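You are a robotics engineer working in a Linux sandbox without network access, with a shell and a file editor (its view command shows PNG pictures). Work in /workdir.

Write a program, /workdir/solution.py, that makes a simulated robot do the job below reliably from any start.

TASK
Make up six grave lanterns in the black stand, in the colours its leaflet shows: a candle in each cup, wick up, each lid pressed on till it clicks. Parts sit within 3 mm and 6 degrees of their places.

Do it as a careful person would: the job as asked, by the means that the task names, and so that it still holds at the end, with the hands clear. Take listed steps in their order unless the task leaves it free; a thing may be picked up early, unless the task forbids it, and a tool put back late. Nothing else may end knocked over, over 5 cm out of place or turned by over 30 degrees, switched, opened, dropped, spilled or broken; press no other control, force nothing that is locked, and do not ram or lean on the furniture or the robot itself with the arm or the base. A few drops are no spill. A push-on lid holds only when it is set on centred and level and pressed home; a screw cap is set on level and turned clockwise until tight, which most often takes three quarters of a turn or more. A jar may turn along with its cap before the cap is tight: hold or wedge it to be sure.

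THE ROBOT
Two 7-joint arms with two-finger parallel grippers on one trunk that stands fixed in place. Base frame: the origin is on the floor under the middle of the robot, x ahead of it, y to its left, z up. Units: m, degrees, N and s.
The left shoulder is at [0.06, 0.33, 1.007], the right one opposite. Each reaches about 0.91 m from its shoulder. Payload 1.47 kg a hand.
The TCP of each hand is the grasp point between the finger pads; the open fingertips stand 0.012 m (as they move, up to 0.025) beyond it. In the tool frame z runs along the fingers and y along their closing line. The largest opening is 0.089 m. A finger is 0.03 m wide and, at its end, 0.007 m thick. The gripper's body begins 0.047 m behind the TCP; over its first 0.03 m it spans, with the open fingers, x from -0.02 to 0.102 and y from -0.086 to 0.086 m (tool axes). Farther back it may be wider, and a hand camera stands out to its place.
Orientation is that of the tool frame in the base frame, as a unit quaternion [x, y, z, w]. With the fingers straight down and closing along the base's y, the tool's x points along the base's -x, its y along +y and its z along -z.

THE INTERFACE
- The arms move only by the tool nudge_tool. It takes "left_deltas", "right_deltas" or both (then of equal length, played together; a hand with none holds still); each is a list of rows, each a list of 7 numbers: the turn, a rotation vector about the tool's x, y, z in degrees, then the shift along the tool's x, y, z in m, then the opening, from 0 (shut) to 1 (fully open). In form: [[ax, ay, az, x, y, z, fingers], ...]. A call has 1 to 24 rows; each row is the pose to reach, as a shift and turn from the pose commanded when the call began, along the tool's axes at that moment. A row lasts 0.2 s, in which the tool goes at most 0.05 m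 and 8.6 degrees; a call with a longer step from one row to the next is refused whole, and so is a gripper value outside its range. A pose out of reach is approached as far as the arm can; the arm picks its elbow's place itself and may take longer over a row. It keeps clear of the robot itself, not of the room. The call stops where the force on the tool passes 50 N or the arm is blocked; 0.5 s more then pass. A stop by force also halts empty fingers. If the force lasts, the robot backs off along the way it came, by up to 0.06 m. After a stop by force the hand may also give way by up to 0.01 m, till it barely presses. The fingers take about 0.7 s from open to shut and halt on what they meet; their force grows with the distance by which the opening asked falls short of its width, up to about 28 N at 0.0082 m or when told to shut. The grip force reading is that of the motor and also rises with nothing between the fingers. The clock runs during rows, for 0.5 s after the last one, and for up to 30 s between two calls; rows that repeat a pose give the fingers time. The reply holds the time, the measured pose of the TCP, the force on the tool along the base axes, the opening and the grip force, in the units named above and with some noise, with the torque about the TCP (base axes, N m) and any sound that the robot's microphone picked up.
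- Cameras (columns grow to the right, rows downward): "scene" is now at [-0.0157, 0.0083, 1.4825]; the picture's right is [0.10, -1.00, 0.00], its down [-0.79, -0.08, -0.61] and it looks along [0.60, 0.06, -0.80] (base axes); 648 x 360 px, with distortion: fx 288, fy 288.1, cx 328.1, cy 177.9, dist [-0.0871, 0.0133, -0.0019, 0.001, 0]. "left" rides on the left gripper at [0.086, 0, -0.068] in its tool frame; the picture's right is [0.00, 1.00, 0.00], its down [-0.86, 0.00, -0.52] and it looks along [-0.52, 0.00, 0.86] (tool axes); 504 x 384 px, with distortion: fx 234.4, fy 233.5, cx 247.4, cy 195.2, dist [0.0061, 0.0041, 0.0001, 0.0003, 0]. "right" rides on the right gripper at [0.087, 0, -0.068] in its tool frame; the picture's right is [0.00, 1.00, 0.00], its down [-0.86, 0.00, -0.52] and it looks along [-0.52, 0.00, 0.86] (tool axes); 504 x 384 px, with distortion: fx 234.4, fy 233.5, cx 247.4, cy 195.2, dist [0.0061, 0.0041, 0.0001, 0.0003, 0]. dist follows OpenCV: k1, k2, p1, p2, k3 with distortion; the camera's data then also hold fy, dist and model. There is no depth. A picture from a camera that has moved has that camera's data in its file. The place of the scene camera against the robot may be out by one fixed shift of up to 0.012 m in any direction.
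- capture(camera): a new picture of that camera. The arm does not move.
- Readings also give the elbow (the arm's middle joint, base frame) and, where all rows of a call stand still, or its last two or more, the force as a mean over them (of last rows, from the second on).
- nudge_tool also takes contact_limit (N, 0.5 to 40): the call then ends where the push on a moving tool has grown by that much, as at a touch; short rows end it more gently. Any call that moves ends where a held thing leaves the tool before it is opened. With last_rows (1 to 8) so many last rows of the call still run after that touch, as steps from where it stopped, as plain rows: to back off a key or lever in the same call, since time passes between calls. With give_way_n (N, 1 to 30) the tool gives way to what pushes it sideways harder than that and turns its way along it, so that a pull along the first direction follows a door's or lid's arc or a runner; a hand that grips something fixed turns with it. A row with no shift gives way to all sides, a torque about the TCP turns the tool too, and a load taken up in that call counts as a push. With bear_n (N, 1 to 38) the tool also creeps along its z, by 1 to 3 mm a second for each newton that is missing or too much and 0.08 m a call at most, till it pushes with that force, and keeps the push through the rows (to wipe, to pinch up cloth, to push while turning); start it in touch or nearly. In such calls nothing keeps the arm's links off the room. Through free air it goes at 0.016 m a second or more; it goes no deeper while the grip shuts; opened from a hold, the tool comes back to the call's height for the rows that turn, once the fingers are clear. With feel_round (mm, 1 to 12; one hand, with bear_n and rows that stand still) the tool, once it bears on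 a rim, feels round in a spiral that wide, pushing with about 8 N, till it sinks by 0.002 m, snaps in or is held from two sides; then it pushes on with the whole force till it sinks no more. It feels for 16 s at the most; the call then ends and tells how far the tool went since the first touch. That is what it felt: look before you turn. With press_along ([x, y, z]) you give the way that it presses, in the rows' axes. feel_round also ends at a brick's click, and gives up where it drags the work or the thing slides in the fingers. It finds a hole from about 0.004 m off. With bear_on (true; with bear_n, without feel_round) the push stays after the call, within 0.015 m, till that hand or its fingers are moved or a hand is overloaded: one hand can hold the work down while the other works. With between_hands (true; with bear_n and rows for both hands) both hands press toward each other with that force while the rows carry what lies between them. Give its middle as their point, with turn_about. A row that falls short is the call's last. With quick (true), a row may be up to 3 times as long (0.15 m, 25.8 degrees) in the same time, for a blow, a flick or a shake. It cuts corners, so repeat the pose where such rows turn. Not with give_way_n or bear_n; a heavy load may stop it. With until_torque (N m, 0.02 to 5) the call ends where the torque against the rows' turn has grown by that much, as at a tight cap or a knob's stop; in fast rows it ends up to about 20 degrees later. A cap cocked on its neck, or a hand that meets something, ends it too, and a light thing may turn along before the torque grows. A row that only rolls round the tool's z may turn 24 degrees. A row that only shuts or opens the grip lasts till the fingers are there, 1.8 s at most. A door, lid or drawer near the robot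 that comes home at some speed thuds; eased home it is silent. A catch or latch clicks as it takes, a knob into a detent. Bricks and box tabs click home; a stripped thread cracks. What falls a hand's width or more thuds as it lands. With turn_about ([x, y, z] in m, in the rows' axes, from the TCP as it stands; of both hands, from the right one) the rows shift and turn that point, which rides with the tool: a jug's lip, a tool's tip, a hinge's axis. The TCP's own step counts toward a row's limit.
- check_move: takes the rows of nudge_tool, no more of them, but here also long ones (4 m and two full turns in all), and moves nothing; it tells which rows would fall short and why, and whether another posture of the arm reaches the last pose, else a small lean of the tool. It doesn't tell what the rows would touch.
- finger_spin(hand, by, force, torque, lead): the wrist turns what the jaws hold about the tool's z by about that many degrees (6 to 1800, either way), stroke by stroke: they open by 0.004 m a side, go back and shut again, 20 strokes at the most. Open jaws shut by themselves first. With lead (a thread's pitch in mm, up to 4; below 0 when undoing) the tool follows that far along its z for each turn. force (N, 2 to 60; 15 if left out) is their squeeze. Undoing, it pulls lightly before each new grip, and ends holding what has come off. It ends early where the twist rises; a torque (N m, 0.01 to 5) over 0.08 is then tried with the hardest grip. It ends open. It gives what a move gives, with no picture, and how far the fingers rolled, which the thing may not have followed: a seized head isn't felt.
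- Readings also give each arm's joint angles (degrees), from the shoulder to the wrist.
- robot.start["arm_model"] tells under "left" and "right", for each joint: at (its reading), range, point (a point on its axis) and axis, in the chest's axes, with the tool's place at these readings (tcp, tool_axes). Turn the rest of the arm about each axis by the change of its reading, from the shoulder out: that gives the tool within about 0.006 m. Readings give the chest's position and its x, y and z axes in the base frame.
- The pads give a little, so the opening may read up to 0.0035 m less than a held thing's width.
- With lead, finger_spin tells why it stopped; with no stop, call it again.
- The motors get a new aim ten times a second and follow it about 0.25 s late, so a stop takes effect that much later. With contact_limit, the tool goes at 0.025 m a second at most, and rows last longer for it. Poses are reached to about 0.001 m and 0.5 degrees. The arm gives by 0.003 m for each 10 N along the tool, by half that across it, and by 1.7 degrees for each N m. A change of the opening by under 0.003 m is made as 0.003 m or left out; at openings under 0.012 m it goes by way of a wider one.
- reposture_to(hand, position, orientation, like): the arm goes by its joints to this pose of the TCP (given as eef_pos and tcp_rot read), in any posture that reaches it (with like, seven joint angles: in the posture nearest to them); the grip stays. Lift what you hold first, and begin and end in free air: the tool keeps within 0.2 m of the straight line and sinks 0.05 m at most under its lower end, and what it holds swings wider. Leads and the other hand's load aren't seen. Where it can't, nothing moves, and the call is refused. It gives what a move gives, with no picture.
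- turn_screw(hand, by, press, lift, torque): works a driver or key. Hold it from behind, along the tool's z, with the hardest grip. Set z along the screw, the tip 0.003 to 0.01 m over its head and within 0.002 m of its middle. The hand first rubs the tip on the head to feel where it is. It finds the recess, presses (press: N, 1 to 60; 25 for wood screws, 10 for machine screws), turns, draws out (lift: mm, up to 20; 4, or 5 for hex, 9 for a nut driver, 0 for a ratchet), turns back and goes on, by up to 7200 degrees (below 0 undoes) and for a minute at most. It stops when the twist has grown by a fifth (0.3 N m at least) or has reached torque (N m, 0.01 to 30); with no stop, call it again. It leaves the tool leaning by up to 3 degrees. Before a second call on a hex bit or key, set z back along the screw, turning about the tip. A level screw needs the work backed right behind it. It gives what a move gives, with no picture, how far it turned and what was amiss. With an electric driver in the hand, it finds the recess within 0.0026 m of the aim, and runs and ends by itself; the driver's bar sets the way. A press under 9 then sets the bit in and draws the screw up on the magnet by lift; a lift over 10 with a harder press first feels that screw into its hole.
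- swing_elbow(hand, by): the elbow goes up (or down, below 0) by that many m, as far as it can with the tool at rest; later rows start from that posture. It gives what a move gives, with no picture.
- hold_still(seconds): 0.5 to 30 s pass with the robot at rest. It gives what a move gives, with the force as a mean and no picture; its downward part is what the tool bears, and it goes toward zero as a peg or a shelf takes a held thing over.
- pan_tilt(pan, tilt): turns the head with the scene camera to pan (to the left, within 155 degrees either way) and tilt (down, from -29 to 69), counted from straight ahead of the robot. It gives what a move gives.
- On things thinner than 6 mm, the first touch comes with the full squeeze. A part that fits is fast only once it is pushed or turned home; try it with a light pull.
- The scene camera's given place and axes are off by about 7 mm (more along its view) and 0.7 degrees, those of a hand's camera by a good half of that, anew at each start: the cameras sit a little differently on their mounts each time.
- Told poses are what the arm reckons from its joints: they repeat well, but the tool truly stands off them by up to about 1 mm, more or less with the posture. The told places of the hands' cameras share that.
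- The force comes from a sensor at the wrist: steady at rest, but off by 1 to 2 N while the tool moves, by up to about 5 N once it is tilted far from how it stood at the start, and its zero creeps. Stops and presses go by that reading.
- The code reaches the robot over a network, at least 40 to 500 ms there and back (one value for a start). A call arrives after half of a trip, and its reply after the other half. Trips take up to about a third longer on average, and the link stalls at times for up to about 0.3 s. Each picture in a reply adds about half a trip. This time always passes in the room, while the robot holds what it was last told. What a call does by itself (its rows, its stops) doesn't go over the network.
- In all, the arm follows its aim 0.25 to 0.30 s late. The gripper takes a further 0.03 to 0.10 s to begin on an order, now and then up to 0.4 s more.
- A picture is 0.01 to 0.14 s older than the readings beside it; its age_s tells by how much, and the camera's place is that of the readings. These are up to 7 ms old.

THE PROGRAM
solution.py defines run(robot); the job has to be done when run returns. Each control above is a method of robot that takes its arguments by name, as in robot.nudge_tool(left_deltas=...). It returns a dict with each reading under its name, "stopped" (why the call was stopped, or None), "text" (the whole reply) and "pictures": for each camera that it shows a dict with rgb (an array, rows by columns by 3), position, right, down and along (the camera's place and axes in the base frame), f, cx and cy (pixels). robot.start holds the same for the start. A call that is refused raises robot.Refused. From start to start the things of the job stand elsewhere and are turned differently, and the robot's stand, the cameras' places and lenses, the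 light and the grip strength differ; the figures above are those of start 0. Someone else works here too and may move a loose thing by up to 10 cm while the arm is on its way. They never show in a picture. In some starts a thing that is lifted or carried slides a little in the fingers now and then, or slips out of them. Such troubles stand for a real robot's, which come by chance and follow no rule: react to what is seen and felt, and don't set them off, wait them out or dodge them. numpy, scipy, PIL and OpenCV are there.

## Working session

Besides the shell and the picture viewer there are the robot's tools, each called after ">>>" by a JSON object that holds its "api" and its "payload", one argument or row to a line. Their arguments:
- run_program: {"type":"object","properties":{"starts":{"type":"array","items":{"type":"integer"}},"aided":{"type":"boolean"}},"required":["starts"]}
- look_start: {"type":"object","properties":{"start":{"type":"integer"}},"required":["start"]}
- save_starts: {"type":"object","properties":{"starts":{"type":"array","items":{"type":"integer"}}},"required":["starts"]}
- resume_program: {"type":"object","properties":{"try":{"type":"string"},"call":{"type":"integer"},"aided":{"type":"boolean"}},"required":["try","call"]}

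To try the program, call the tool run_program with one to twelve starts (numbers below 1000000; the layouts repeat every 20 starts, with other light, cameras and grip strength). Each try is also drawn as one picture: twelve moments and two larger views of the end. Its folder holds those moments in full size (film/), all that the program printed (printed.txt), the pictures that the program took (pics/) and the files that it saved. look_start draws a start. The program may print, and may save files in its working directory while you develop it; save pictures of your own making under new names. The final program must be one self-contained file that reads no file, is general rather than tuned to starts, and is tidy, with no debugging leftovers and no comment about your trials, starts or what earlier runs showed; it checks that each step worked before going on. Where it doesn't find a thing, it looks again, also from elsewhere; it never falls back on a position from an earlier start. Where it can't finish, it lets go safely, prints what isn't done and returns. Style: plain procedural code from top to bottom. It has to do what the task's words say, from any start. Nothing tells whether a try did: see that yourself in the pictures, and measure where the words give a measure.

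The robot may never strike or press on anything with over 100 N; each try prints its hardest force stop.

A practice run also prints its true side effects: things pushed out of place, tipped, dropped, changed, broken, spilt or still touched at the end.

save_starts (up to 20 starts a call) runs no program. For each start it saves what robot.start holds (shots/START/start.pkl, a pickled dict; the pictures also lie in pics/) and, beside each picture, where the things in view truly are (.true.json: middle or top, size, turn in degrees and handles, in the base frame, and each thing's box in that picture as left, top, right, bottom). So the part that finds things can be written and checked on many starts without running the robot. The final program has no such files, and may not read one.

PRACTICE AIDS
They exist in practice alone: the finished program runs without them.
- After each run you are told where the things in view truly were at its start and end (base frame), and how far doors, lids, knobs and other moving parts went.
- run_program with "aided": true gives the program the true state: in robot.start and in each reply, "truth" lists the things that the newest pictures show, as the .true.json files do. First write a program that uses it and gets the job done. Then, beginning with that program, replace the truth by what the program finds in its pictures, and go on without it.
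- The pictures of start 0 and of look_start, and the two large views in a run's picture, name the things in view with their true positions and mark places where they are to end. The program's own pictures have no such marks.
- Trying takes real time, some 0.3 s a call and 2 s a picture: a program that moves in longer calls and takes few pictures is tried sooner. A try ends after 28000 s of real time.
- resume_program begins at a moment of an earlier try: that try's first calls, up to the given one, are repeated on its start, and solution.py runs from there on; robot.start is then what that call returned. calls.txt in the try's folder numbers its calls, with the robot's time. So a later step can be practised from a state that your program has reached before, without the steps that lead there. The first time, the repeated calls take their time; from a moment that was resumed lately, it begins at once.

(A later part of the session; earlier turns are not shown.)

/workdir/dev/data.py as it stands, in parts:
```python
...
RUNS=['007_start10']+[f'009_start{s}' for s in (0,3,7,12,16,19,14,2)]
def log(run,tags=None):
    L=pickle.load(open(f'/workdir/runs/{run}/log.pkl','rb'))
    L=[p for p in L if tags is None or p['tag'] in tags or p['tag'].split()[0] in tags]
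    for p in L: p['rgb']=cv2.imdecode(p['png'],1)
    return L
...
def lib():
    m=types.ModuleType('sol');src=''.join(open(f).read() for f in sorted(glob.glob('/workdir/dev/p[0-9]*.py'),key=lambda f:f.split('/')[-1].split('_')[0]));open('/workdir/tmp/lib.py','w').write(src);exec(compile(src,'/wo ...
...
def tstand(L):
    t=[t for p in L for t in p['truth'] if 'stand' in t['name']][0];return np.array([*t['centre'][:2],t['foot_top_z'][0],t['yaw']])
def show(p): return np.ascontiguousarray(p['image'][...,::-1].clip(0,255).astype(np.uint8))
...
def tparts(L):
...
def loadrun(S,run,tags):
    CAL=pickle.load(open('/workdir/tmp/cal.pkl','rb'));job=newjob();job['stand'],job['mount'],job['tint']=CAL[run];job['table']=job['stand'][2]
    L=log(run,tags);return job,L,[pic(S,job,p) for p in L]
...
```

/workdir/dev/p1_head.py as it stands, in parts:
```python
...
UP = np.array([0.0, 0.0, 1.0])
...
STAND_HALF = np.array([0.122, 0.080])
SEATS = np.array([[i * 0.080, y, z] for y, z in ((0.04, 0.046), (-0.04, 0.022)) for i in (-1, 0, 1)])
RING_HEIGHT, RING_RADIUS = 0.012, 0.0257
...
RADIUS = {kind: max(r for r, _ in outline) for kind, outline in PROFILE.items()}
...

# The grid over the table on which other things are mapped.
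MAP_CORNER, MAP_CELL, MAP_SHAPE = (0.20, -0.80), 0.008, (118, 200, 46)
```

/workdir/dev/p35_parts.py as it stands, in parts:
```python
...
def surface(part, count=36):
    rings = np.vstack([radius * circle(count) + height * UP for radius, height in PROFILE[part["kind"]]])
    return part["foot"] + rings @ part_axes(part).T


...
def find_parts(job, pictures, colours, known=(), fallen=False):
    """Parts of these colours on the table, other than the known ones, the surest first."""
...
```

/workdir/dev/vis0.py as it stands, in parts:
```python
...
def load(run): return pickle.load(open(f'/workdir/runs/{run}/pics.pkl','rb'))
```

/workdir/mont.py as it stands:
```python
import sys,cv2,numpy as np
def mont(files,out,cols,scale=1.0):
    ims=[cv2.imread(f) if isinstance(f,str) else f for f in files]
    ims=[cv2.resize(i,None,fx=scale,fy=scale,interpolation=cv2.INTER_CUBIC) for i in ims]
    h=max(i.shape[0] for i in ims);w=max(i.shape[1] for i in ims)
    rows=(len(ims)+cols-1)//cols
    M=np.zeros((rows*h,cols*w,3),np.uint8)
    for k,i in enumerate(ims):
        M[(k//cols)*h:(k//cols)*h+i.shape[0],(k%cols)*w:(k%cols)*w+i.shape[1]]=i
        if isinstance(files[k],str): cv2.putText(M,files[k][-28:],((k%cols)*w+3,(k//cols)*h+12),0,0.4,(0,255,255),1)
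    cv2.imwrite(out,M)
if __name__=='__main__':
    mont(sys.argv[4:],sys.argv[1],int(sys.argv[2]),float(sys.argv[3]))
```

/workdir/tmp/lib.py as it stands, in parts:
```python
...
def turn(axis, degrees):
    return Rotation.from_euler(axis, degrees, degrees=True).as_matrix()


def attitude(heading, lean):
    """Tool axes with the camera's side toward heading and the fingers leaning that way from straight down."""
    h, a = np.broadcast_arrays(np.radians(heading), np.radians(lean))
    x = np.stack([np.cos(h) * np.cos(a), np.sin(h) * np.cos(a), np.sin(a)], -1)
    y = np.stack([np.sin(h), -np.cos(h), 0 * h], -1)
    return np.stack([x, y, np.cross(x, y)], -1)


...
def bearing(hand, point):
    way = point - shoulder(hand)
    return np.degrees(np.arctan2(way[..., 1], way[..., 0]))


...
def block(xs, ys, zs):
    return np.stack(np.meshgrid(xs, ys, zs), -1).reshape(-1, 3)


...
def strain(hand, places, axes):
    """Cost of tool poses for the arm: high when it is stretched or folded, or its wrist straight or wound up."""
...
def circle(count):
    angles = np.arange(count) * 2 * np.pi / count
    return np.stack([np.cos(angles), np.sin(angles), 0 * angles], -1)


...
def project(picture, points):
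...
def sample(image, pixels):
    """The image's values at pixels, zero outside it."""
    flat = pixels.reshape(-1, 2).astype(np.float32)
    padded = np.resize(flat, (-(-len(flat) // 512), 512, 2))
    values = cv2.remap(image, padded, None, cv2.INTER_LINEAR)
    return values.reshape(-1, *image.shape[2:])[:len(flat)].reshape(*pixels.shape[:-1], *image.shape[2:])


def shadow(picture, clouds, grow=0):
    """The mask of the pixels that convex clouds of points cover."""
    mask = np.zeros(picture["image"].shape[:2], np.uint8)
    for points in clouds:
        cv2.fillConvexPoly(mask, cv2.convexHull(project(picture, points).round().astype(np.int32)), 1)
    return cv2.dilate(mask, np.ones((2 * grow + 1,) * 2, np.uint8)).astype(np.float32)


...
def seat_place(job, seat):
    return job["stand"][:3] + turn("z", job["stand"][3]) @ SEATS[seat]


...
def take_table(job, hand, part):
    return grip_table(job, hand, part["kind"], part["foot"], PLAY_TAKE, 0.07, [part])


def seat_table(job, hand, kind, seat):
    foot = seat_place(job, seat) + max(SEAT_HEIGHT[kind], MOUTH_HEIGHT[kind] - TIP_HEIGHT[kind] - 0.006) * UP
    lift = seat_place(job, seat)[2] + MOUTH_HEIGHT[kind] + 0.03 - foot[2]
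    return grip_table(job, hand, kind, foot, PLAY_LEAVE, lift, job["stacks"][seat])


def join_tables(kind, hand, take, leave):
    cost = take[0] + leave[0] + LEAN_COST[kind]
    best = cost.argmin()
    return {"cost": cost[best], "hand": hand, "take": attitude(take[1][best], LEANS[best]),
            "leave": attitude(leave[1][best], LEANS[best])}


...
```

View /workdir/tmp/a.png

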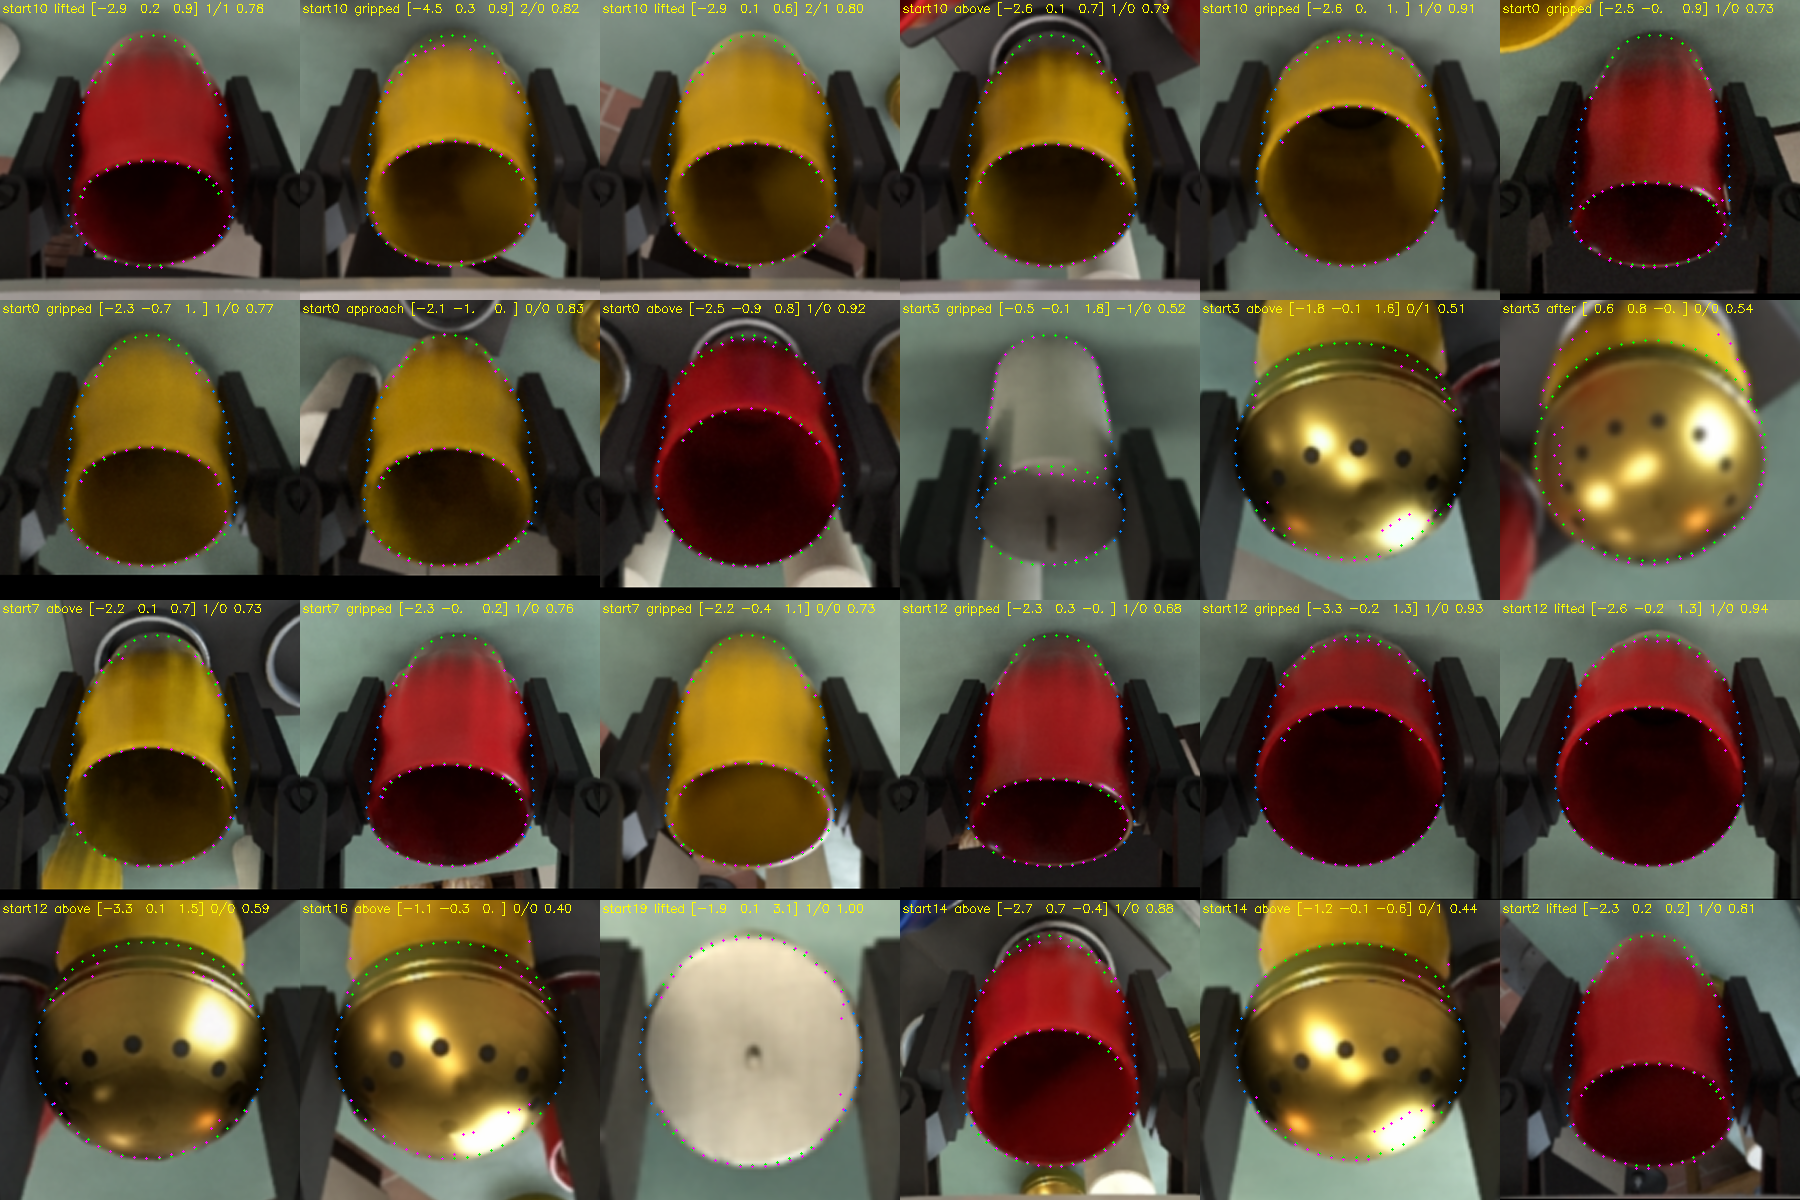

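```bash
cd /workdir/dev; python - <<'E'
import json,glob,collections,numpy as np,pickle
D=collections.defaultdict(list)
for f in glob.glob('../shots/*/pics/*.true.json'):
    j=json.load(open(f));j=j if isinstance(j,list) else j.get('things',j)
    for t in j: D[t['name']].append([*t['centre'][:2],t['foot_top_z'][1],*t['size']])
for k,v in D.items(): v=np.array(v);print(k,len(v),v.min(0)[:3],v.max(0))
P=np.array([[*pickle.load(open(f,'rb'))[h+'_eef_pos']] for f in glob.glob('../shots/*/start.pkl') for h in('left','right')]);print(P.min(0),P.max(0))
E
cat >> p35_parts.py <<'E'


# ---------------------------------------------------------------- mapping what else is on the table

def stand_blocks(job):
    corners = [block([-STAND_HALF[0], STAND_HALF[0]], [0, 2 * y], [0, z + RING_HEIGHT]) for _, y, z in SEATS[[1, 4]]]
    return [job["stand"][:3] + tier @ turn("z", job["stand"][3]).T for tier in corners]


def map_grid(job):
    cells = np.moveaxis(np.indices((*MAP_SHAPE[:2], 1)), 0, -1)[:, :, 0]
    return cells * MAP_CELL + [*MAP_CORNER, job["table"]]


def map_clutter(job, pictures):
    """Carve the space over the table: it is free wherever bare table, a part or the stand shows through it."""
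    grid = map_grid(job)
    free, sighted = np.zeros(MAP_SHAPE, bool), np.zeros(MAP_SHAPE[:2], int)
    known = [surface(part, 12) for part in job["loose"]] + stand_blocks(job)
    for picture in pictures:
        bare = cv2.morphologyEx((picture["table"] > 0.5).astype(np.float32), cv2.MORPH_OPEN, np.ones((5, 5)))
        sighted += sample(bare, project(picture, grid)) > 0.99
        bare = np.maximum(bare, shadow(picture, known, 3)) * picture["clear"]
        for level in range(MAP_SHAPE[2]):
            free[..., level] |= sample(bare, project(picture, grid + level * MAP_CELL * UP)) > 0.99
    hull = cv2.convexHull(np.argwhere(ndimage.binary_opening(sighted > 1, iterations=2))[:, ::-1].astype(np.int32))
    top = cv2.fillConvexPoly(np.zeros(MAP_SHAPE[:2], np.uint8), hull, 1) > 0
    solid = np.logical_and.accumulate(~free, 2) & top[..., None]
    solid[0, 0, 0] = True
    job["clutter"] = ndimage.distance_transform_edt(~solid, sampling=MAP_CELL) - MAP_CELL / 2
    job["bare"] = ndimage.distance_transform_edt(free[..., 0] & top, sampling=MAP_CELL)
E
cat > t8.py <<'E'
from data import *
import time
S=lib();ims=[]
N=dict(red=3,blue=1,yellow=2,white=6,gold=6)
def drawmap(S,job):
    H=(job['clutter']<0).sum(2);im=cv2.applyColorMap((H*255/46).astype(np.uint8),cv2.COLORMAP_JET);im[H==0]=60;im[job['bare']>0]=(170,200,170)
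    im=cv2.resize(im,None,fx=3,fy=3,interpolation=cv2.INTER_NEAREST);f=lambda p:tuple(((p[:2]-S.MAP_CORNER)/.008*3+1).round().astype(int)[::-1].tolist())
    for q in job['loose']:cv2.circle(im,f(q['foot']),int(S.RADIUS[q['kind']]/.008*3),dict(red=(0,0,200),blue=(200,0,0),yellow=(0,220,220),white=(255,255,255),gold=(0,130,170))[q['colour']],-1)
    for s in range(6):cv2.circle(im,f(S.seat_place(job,s)),9,(0,0,0),1)
    return np.ascontiguousarray(im[::-1,::-1])
if __name__=='__main__':
  for run in RUNS:
    job,L,P=loadrun(S,run,['survey','calib','extra']);F=S.find_parts(job,P,list(S.KIND));job['loose']=[q for c in N for q in [f for f in F if f['colour']==c][:N[c]]]
    t=time.time();S.map_clutter(job,P);ims.append(drawmap(S,job));t=time.time()-t
    o=[]
    for kind in S.PROFILE:
        parts=[p for p in job['loose'] if p['kind']==kind]
        TT={(h,i):S.take_table(job,h,p) for h in S.HANDS for i,p in enumerate(parts)};ST={(h,s):S.seat_table(job,h,kind,s) for h in S.HANDS for s in range(6)}
        C=np.array([[min(S.join_tables(kind,h,TT[h,i],ST[h,s])['cost'] for h in S.HANDS) for i in range(6)] for s in range(6)]);o.append(C[S.linear_sum_assignment(C)].round(1))
    print(run,'%.1fs'%t,*o)
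  mont(ims,'/workdir/tmp/a.png',3)
E
rm -f ../tmp/*.png;python t8.py
```

```text
lantern stand 60 [ 0.564 -0.086  0.788] [0.664 0.149 0.807 0.244 0.16  0.058]
red lantern cup 180 [ 0.352 -0.038  0.8  ] [0.822 0.501 0.819 0.054 0.054 0.07 ]
wax candle 357 [ 0.413 -0.401  0.802] [0.901 0.527 0.821 0.036 0.036 0.072]
blue lantern cup 60 [ 0.438 -0.05   0.8  ] [0.703 0.425 0.819 0.054 0.054 0.07 ]
yellow lantern cup 120 [0.435 0.058 0.8  ] [0.84  0.54  0.819 0.054 0.054 0.07 ]
lantern lid 183 [ 0.349 -0.417  0.758] [0.81  0.132 0.777 0.051 0.051 0.028]
[ 0.3497 -0.2954  0.9904] [0.5761 0.271  1.1055]
007_start10 0.4s [0.6 0.5 0.4 0.2 0.  0.1] [0.7 0.4 0.3 0.  0.  0. ] [0.7 0.5 0.4 0.  1.  1. ]
009_start0 0.4s [0.4 0.1 0.  0.1 0.3 0.4] [0.3 0.9 0.2 0.  0.2 0.2] [0.1 0.3 5.  0.5 0.5 0. ]
009_start3 0.4s [0.2 0.1 0.4 0.1 0.4 0.1] [0.  0.2 0.1 0.  0.3 0. ] [0.  0.8 0.6 0.5 0.4 1.6]
009_start7 0.4s [0.8 0.3 0.2 0.2 0.3 0. ] [0.7 1.4 0.4 0.  0.  0. ] [1.6 0.4 0.5 0.2 0.6 0.3]
009_start12 0.4s [0.5 0.3 0.4 0.  0.1 0.1] [1.1 0.5 0.5 0.  0.  0.1] [0.6 0.4 0.6 0.  0.1 0. ]
009_start16 0.4s [0.1 0.1 0.2 0.1 0.4 0. ] [0.  0.3 0.  0.  0.  0.3] [0.2 1.1 0.1 1.1 1.6 5.5]
009_start19 0.4s [0.  0.  0.  1.1 3.1 0.1] [0.  0.  0.  0.  1.1 1.1] [0.  0.  0.1 0.4 0.1 3.9]
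009_start14 0.4s [0.3 0.6 0.5 0.1 0.  0. ] [0.2 1.4 0.9 0.2 0.  0. ] [2.  2.2 1.  0.4 0.1 2.3]
009_start2 0.4s [1.1 0.3 0.2 0.3 0.2 0.2] [0.8 1.3 0.1 0.4 0.  0.2] [2.2 1.8 0.3 0.  0.7 0.2]
```

View /workdir/tmp/a.png

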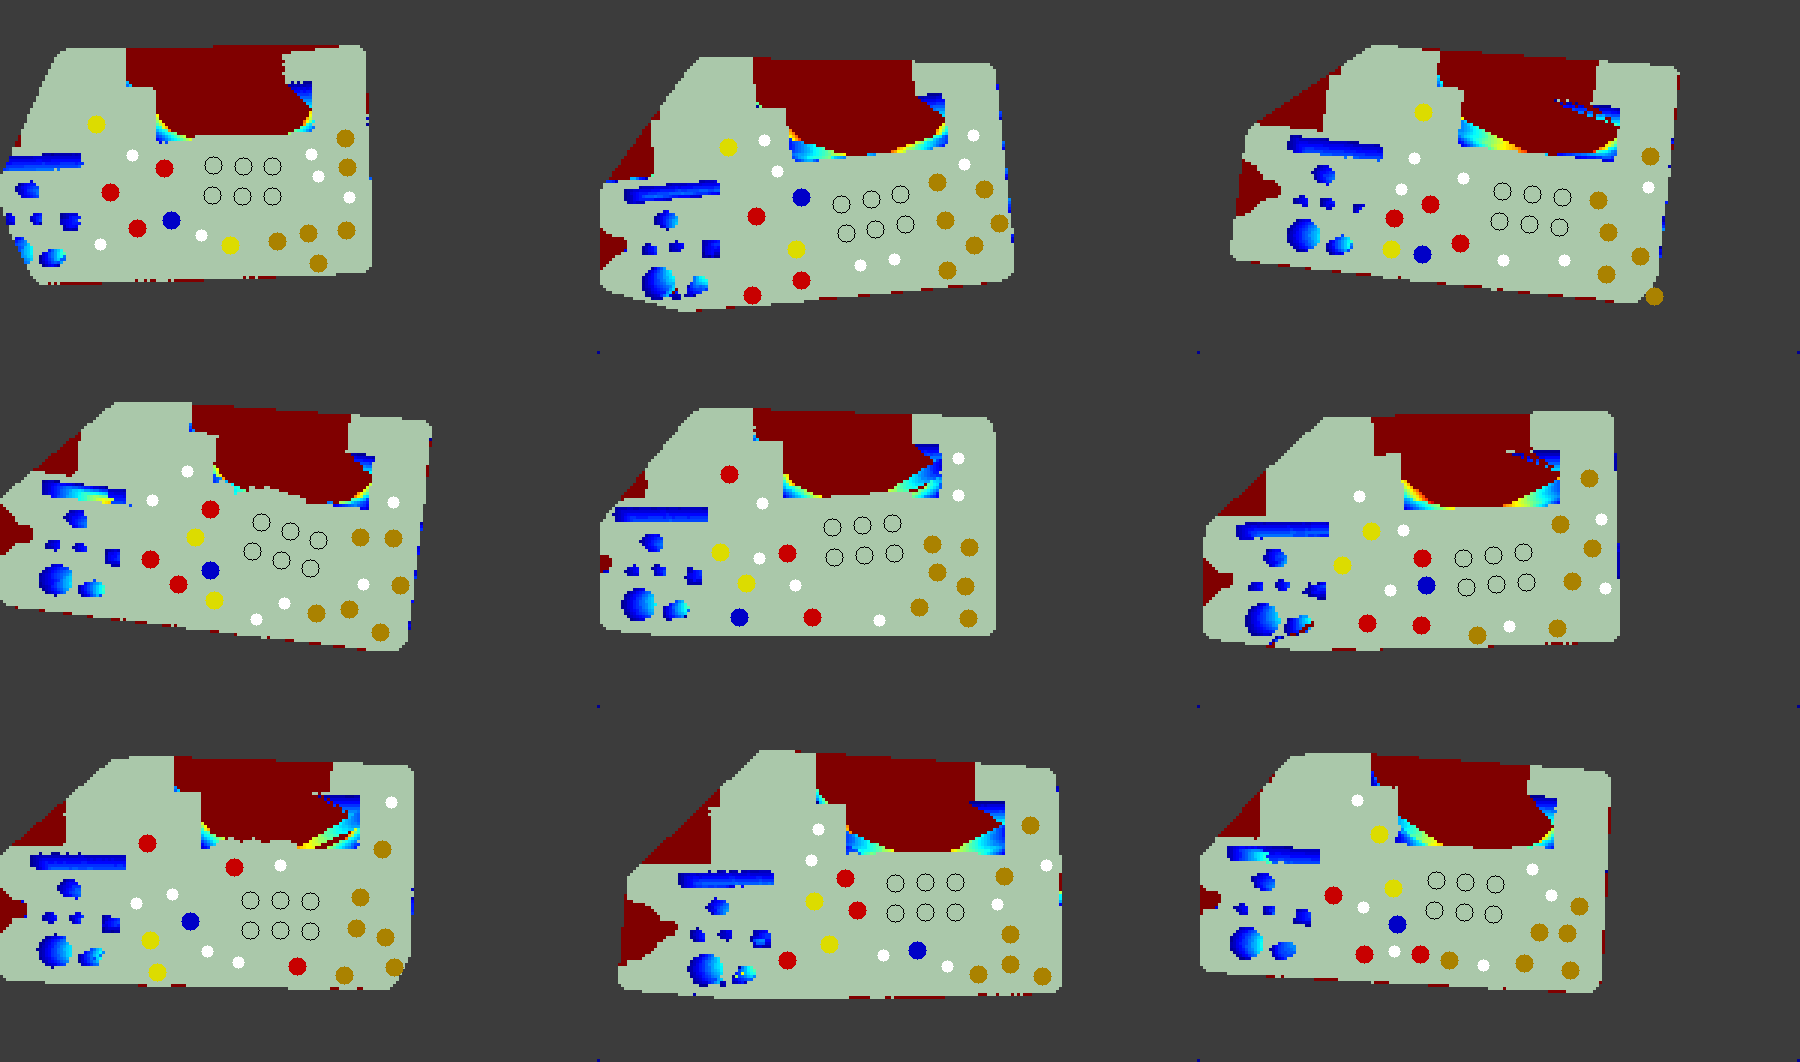

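```bash
cd /workdir/dev; rm -f ../tmp/*.png; python - <<'E'
from data import *
S=lib();ims=[]
for run,xy in(('009_start0',(.478,.500)),('009_start3',(.585,.37))):
    job,L,P=loadrun(S,run,['scene','survey','calib'])
    for p in P[:6]:
        im=show(p);pts=np.array([[*xy,job['table']+z] for z in np.arange(0,.21,.05)]);px=S.project(p,pts)
        c=px[1];k=2.5;M=np.array([[k,0,160-k*c[0]],[0,k,160-k*c[1]]]);im=cv2.warpAffine(im,M,(320,320),flags=cv2.INTER_CUBIC)
        for a in px:cv2.circle(im,tuple((M@[*a,1]).round().astype(int).tolist()),2,(0,255,0),-1)
        ims.append(im)
mont(ims,'/workdir/tmp/a.png',6)
E
```

```text
(no output)
```

View /workdir/tmp/a.png

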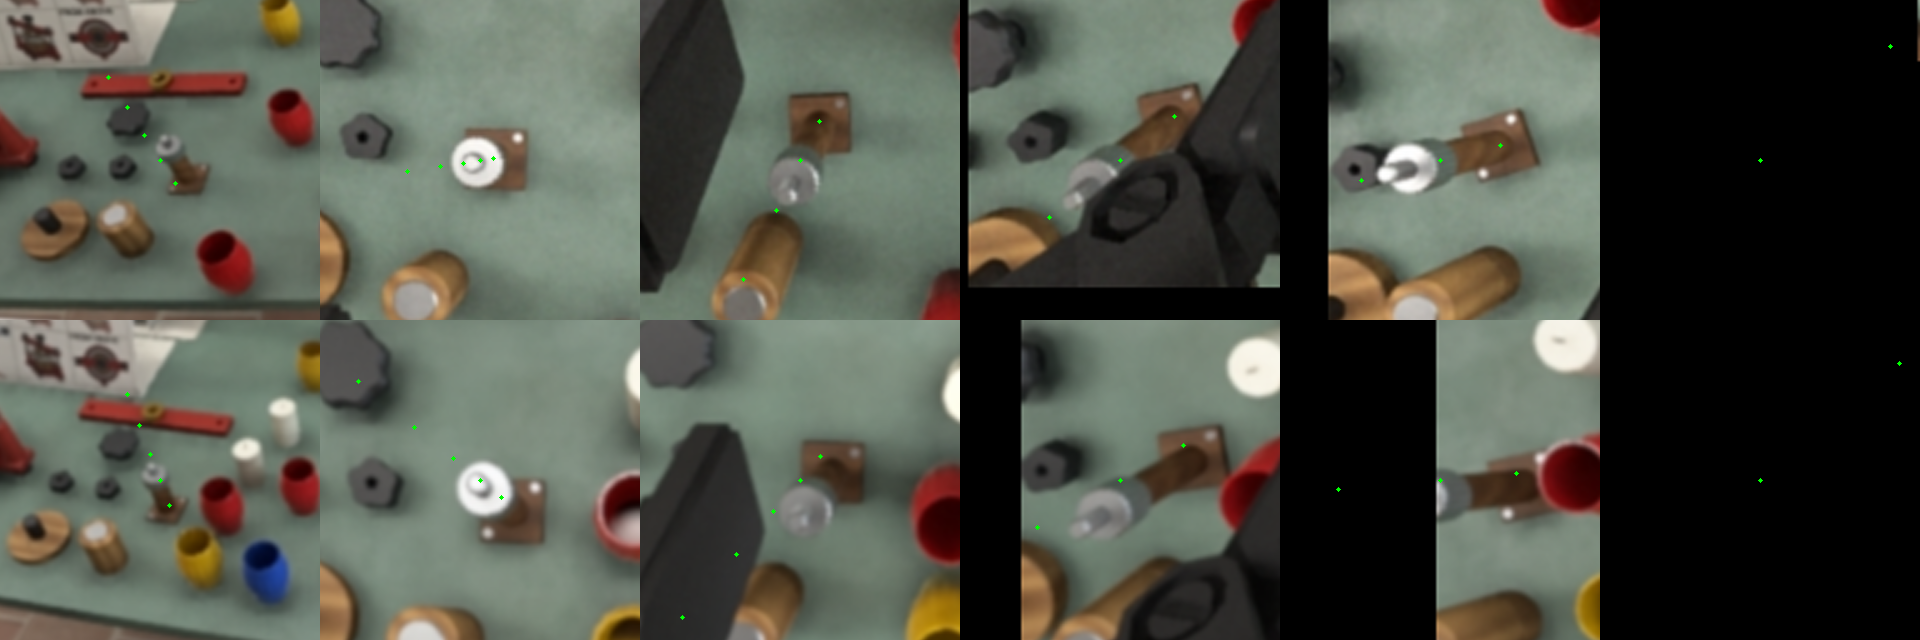

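```bash
cd /workdir/dev; python - <<'E'
s=open('p35_parts.py').read()
a=s.index('    hull = cv2.convexHull(np.argwhere(ndimage')
s=s[:a]+'''    hull = cv2.convexHull(np.argwhere(ndimage.binary_opening(sighted > 1, iterations=2))[:, ::-1].astype(np.int32))
    top = ndimage.binary_erosion(cv2.fillConvexPoly(np.zeros(MAP_SHAPE[:2], np.uint8), hull, 1), iterations=2)
    taken = ndimage.binary_opening(top & ~free[..., 0], np.ones((2, 2)))
    free[..., :LEAST_LEVELS], free[..., MOST_LEVELS:] = False, True
    solid = np.logical_and.accumulate(~free, 2) & taken[..., None]
    job["clutter"] = ndimage.distance_transform_edt(~solid, sampling=MAP_CELL) - MAP_CELL / 2
    job["bare"] = ndimage.distance_transform_edt(top & ~taken, sampling=MAP_CELL)
'''
open('p35_parts.py','w').write(s)
s=open('p1_head.py').read()
s=s.replace('''# The grid over the table on which other things are mapped.
''','''# The grid over the table on which other things are mapped, and how many cells high these are taken to be.
''')+'LEAST_LEVELS, MOST_LEVELS = 12, 41\n'
open('p1_head.py','w').write(s)
from data import *
for run in RUNS:
    L=pickle.load(open(f'/workdir/runs/{run}/log.pkl','rb'));K=tparts(L[:17]);z=tstand(L)[2]
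    for p in L[17:]:
        for q in tparts([p]):
            if q['foot'][2]<z+.003 and min(np.linalg.norm(q['foot']-o['foot']) for o in K)>.004:
                K.append(q);print(run,p['tag'],q['kind'],q['foot'],p['reading'].get(p['cam']+'_eef_pos'))
S=lib()
for x,l in((.42,12),(.54,24),(.64,30),(.66,32)):
    for y in(.14,.42):
        p=np.array([x,y,1.09]);print(x,y,S.strain('left',p,S.attitude(S.bearing('left',p)*.5,l)).round(2),end='; ')
E
python t8.py
```

```text
007_start10 approach candle candle [0.407 0.432 0.738] [0.4752, 0.381, 0.9077]
009_start3 end lid [ 0.724 -0.406  0.749] None
009_start3 end lid [ 0.605 -0.267  0.749] None
009_start7 hover cup cup [0.58  0.306 0.74 ] [0.5263, 0.3191, 0.8584]
009_start7 end lid [ 0.522 -0.271  0.74 ] None
009_start7 end lid [ 0.651 -0.165  0.74 ] None
009_start12 hover candle candle [ 0.864 -0.167  0.747] [0.8538, -0.1604, 0.8647]
009_start16 end lid [ 0.81  -0.242  0.736] None
009_start16 end lid [ 0.684 -0.167  0.736] None
009_start19 hover cup cup [0.719 0.37  0.739] [0.7775, 0.4036, 0.8592]
009_start19 hover cup cup [0.703 0.362 0.739] [0.7182, 0.3701, 0.858]
009_start19 end lid [ 0.529 -0.232  0.739] None
009_start19 end lid [ 0.635 -0.166  0.739] None
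009_start14 end lid [ 0.455 -0.298  0.738] None
009_start2 end lid [ 0.538 -0.183  0.737] None
009_start2 end lid [ 0.438 -0.192  0.737] None
0.42 0.14 0.0; 0.42 0.42 0.0; 0.54 0.14 0.0; 0.54 0.42 0.0; 0.64 0.14 0.0; 0.64 0.42 0.0; 0.66 0.14 0.0; 0.66 0.42 0.0; 007_start10 0.4s [0.8 0.5 0.4 0.2 0.  0.1] [0.7 0.4 0.3 0.  0.  0. ] [0.6 0.5 0.4 0.  1.  0.5]
009_start0 0.4s [0.3 0.1 0.  0.1 0.1 0.1] [0.3 0.9 0.  0.  0.  0.2] [0.1 0.1 0.  0.  0.  0.5]
009_start3 0.4s [0.1 0.1 0.4 0.1 0.3 0.1] [0.  0.2 0.1 0.  0.  0. ] [0.  0.1 0.6 0.1 0.4 0.1]
009_start7 0.3s [0.6 0.2 0.2 0.2 0.  0.4] [0.7 0.4 0.4 0.  0.  0. ] [0.6 0.4 0.6 0.1 0.  0.2]
009_start12 0.3s [0.5 0.5 0.3 0.  0.1 0.2] [1.4 0.5 0.4 0.  0.  0.1] [0.6 0.4 0.6 0.  0.1 0. ]
009_start16 0.4s [0.2 0.1 0.1 0.1 0.3 0. ] [0.  0.3 0.  0.  0.  0. ] [1.1 1.1 0.1 0.1 0.  0.2]
009_start19 0.4s [0.6 0.  0.  1.1 0.1 0. ] [0.  0.  0.  0.1 1.1 1.1] [0.1 0.  0.  0.8 0.1 0. ]
009_start14 0.4s [0.3 0.6 0.6 0.1 0.  0. ] [0.2 0.4 0.9 0.  0.  0. ] [0.9 0.5 3.1 0.1 0.3 0.1]
009_start2 0.4s [1.3 0.2 0.2 0.1 0.2 0.2] [0.8 1.3 0.1 0.  0.  0.3] [0.3 0.3 0.3 0.  0.  0.3]
```

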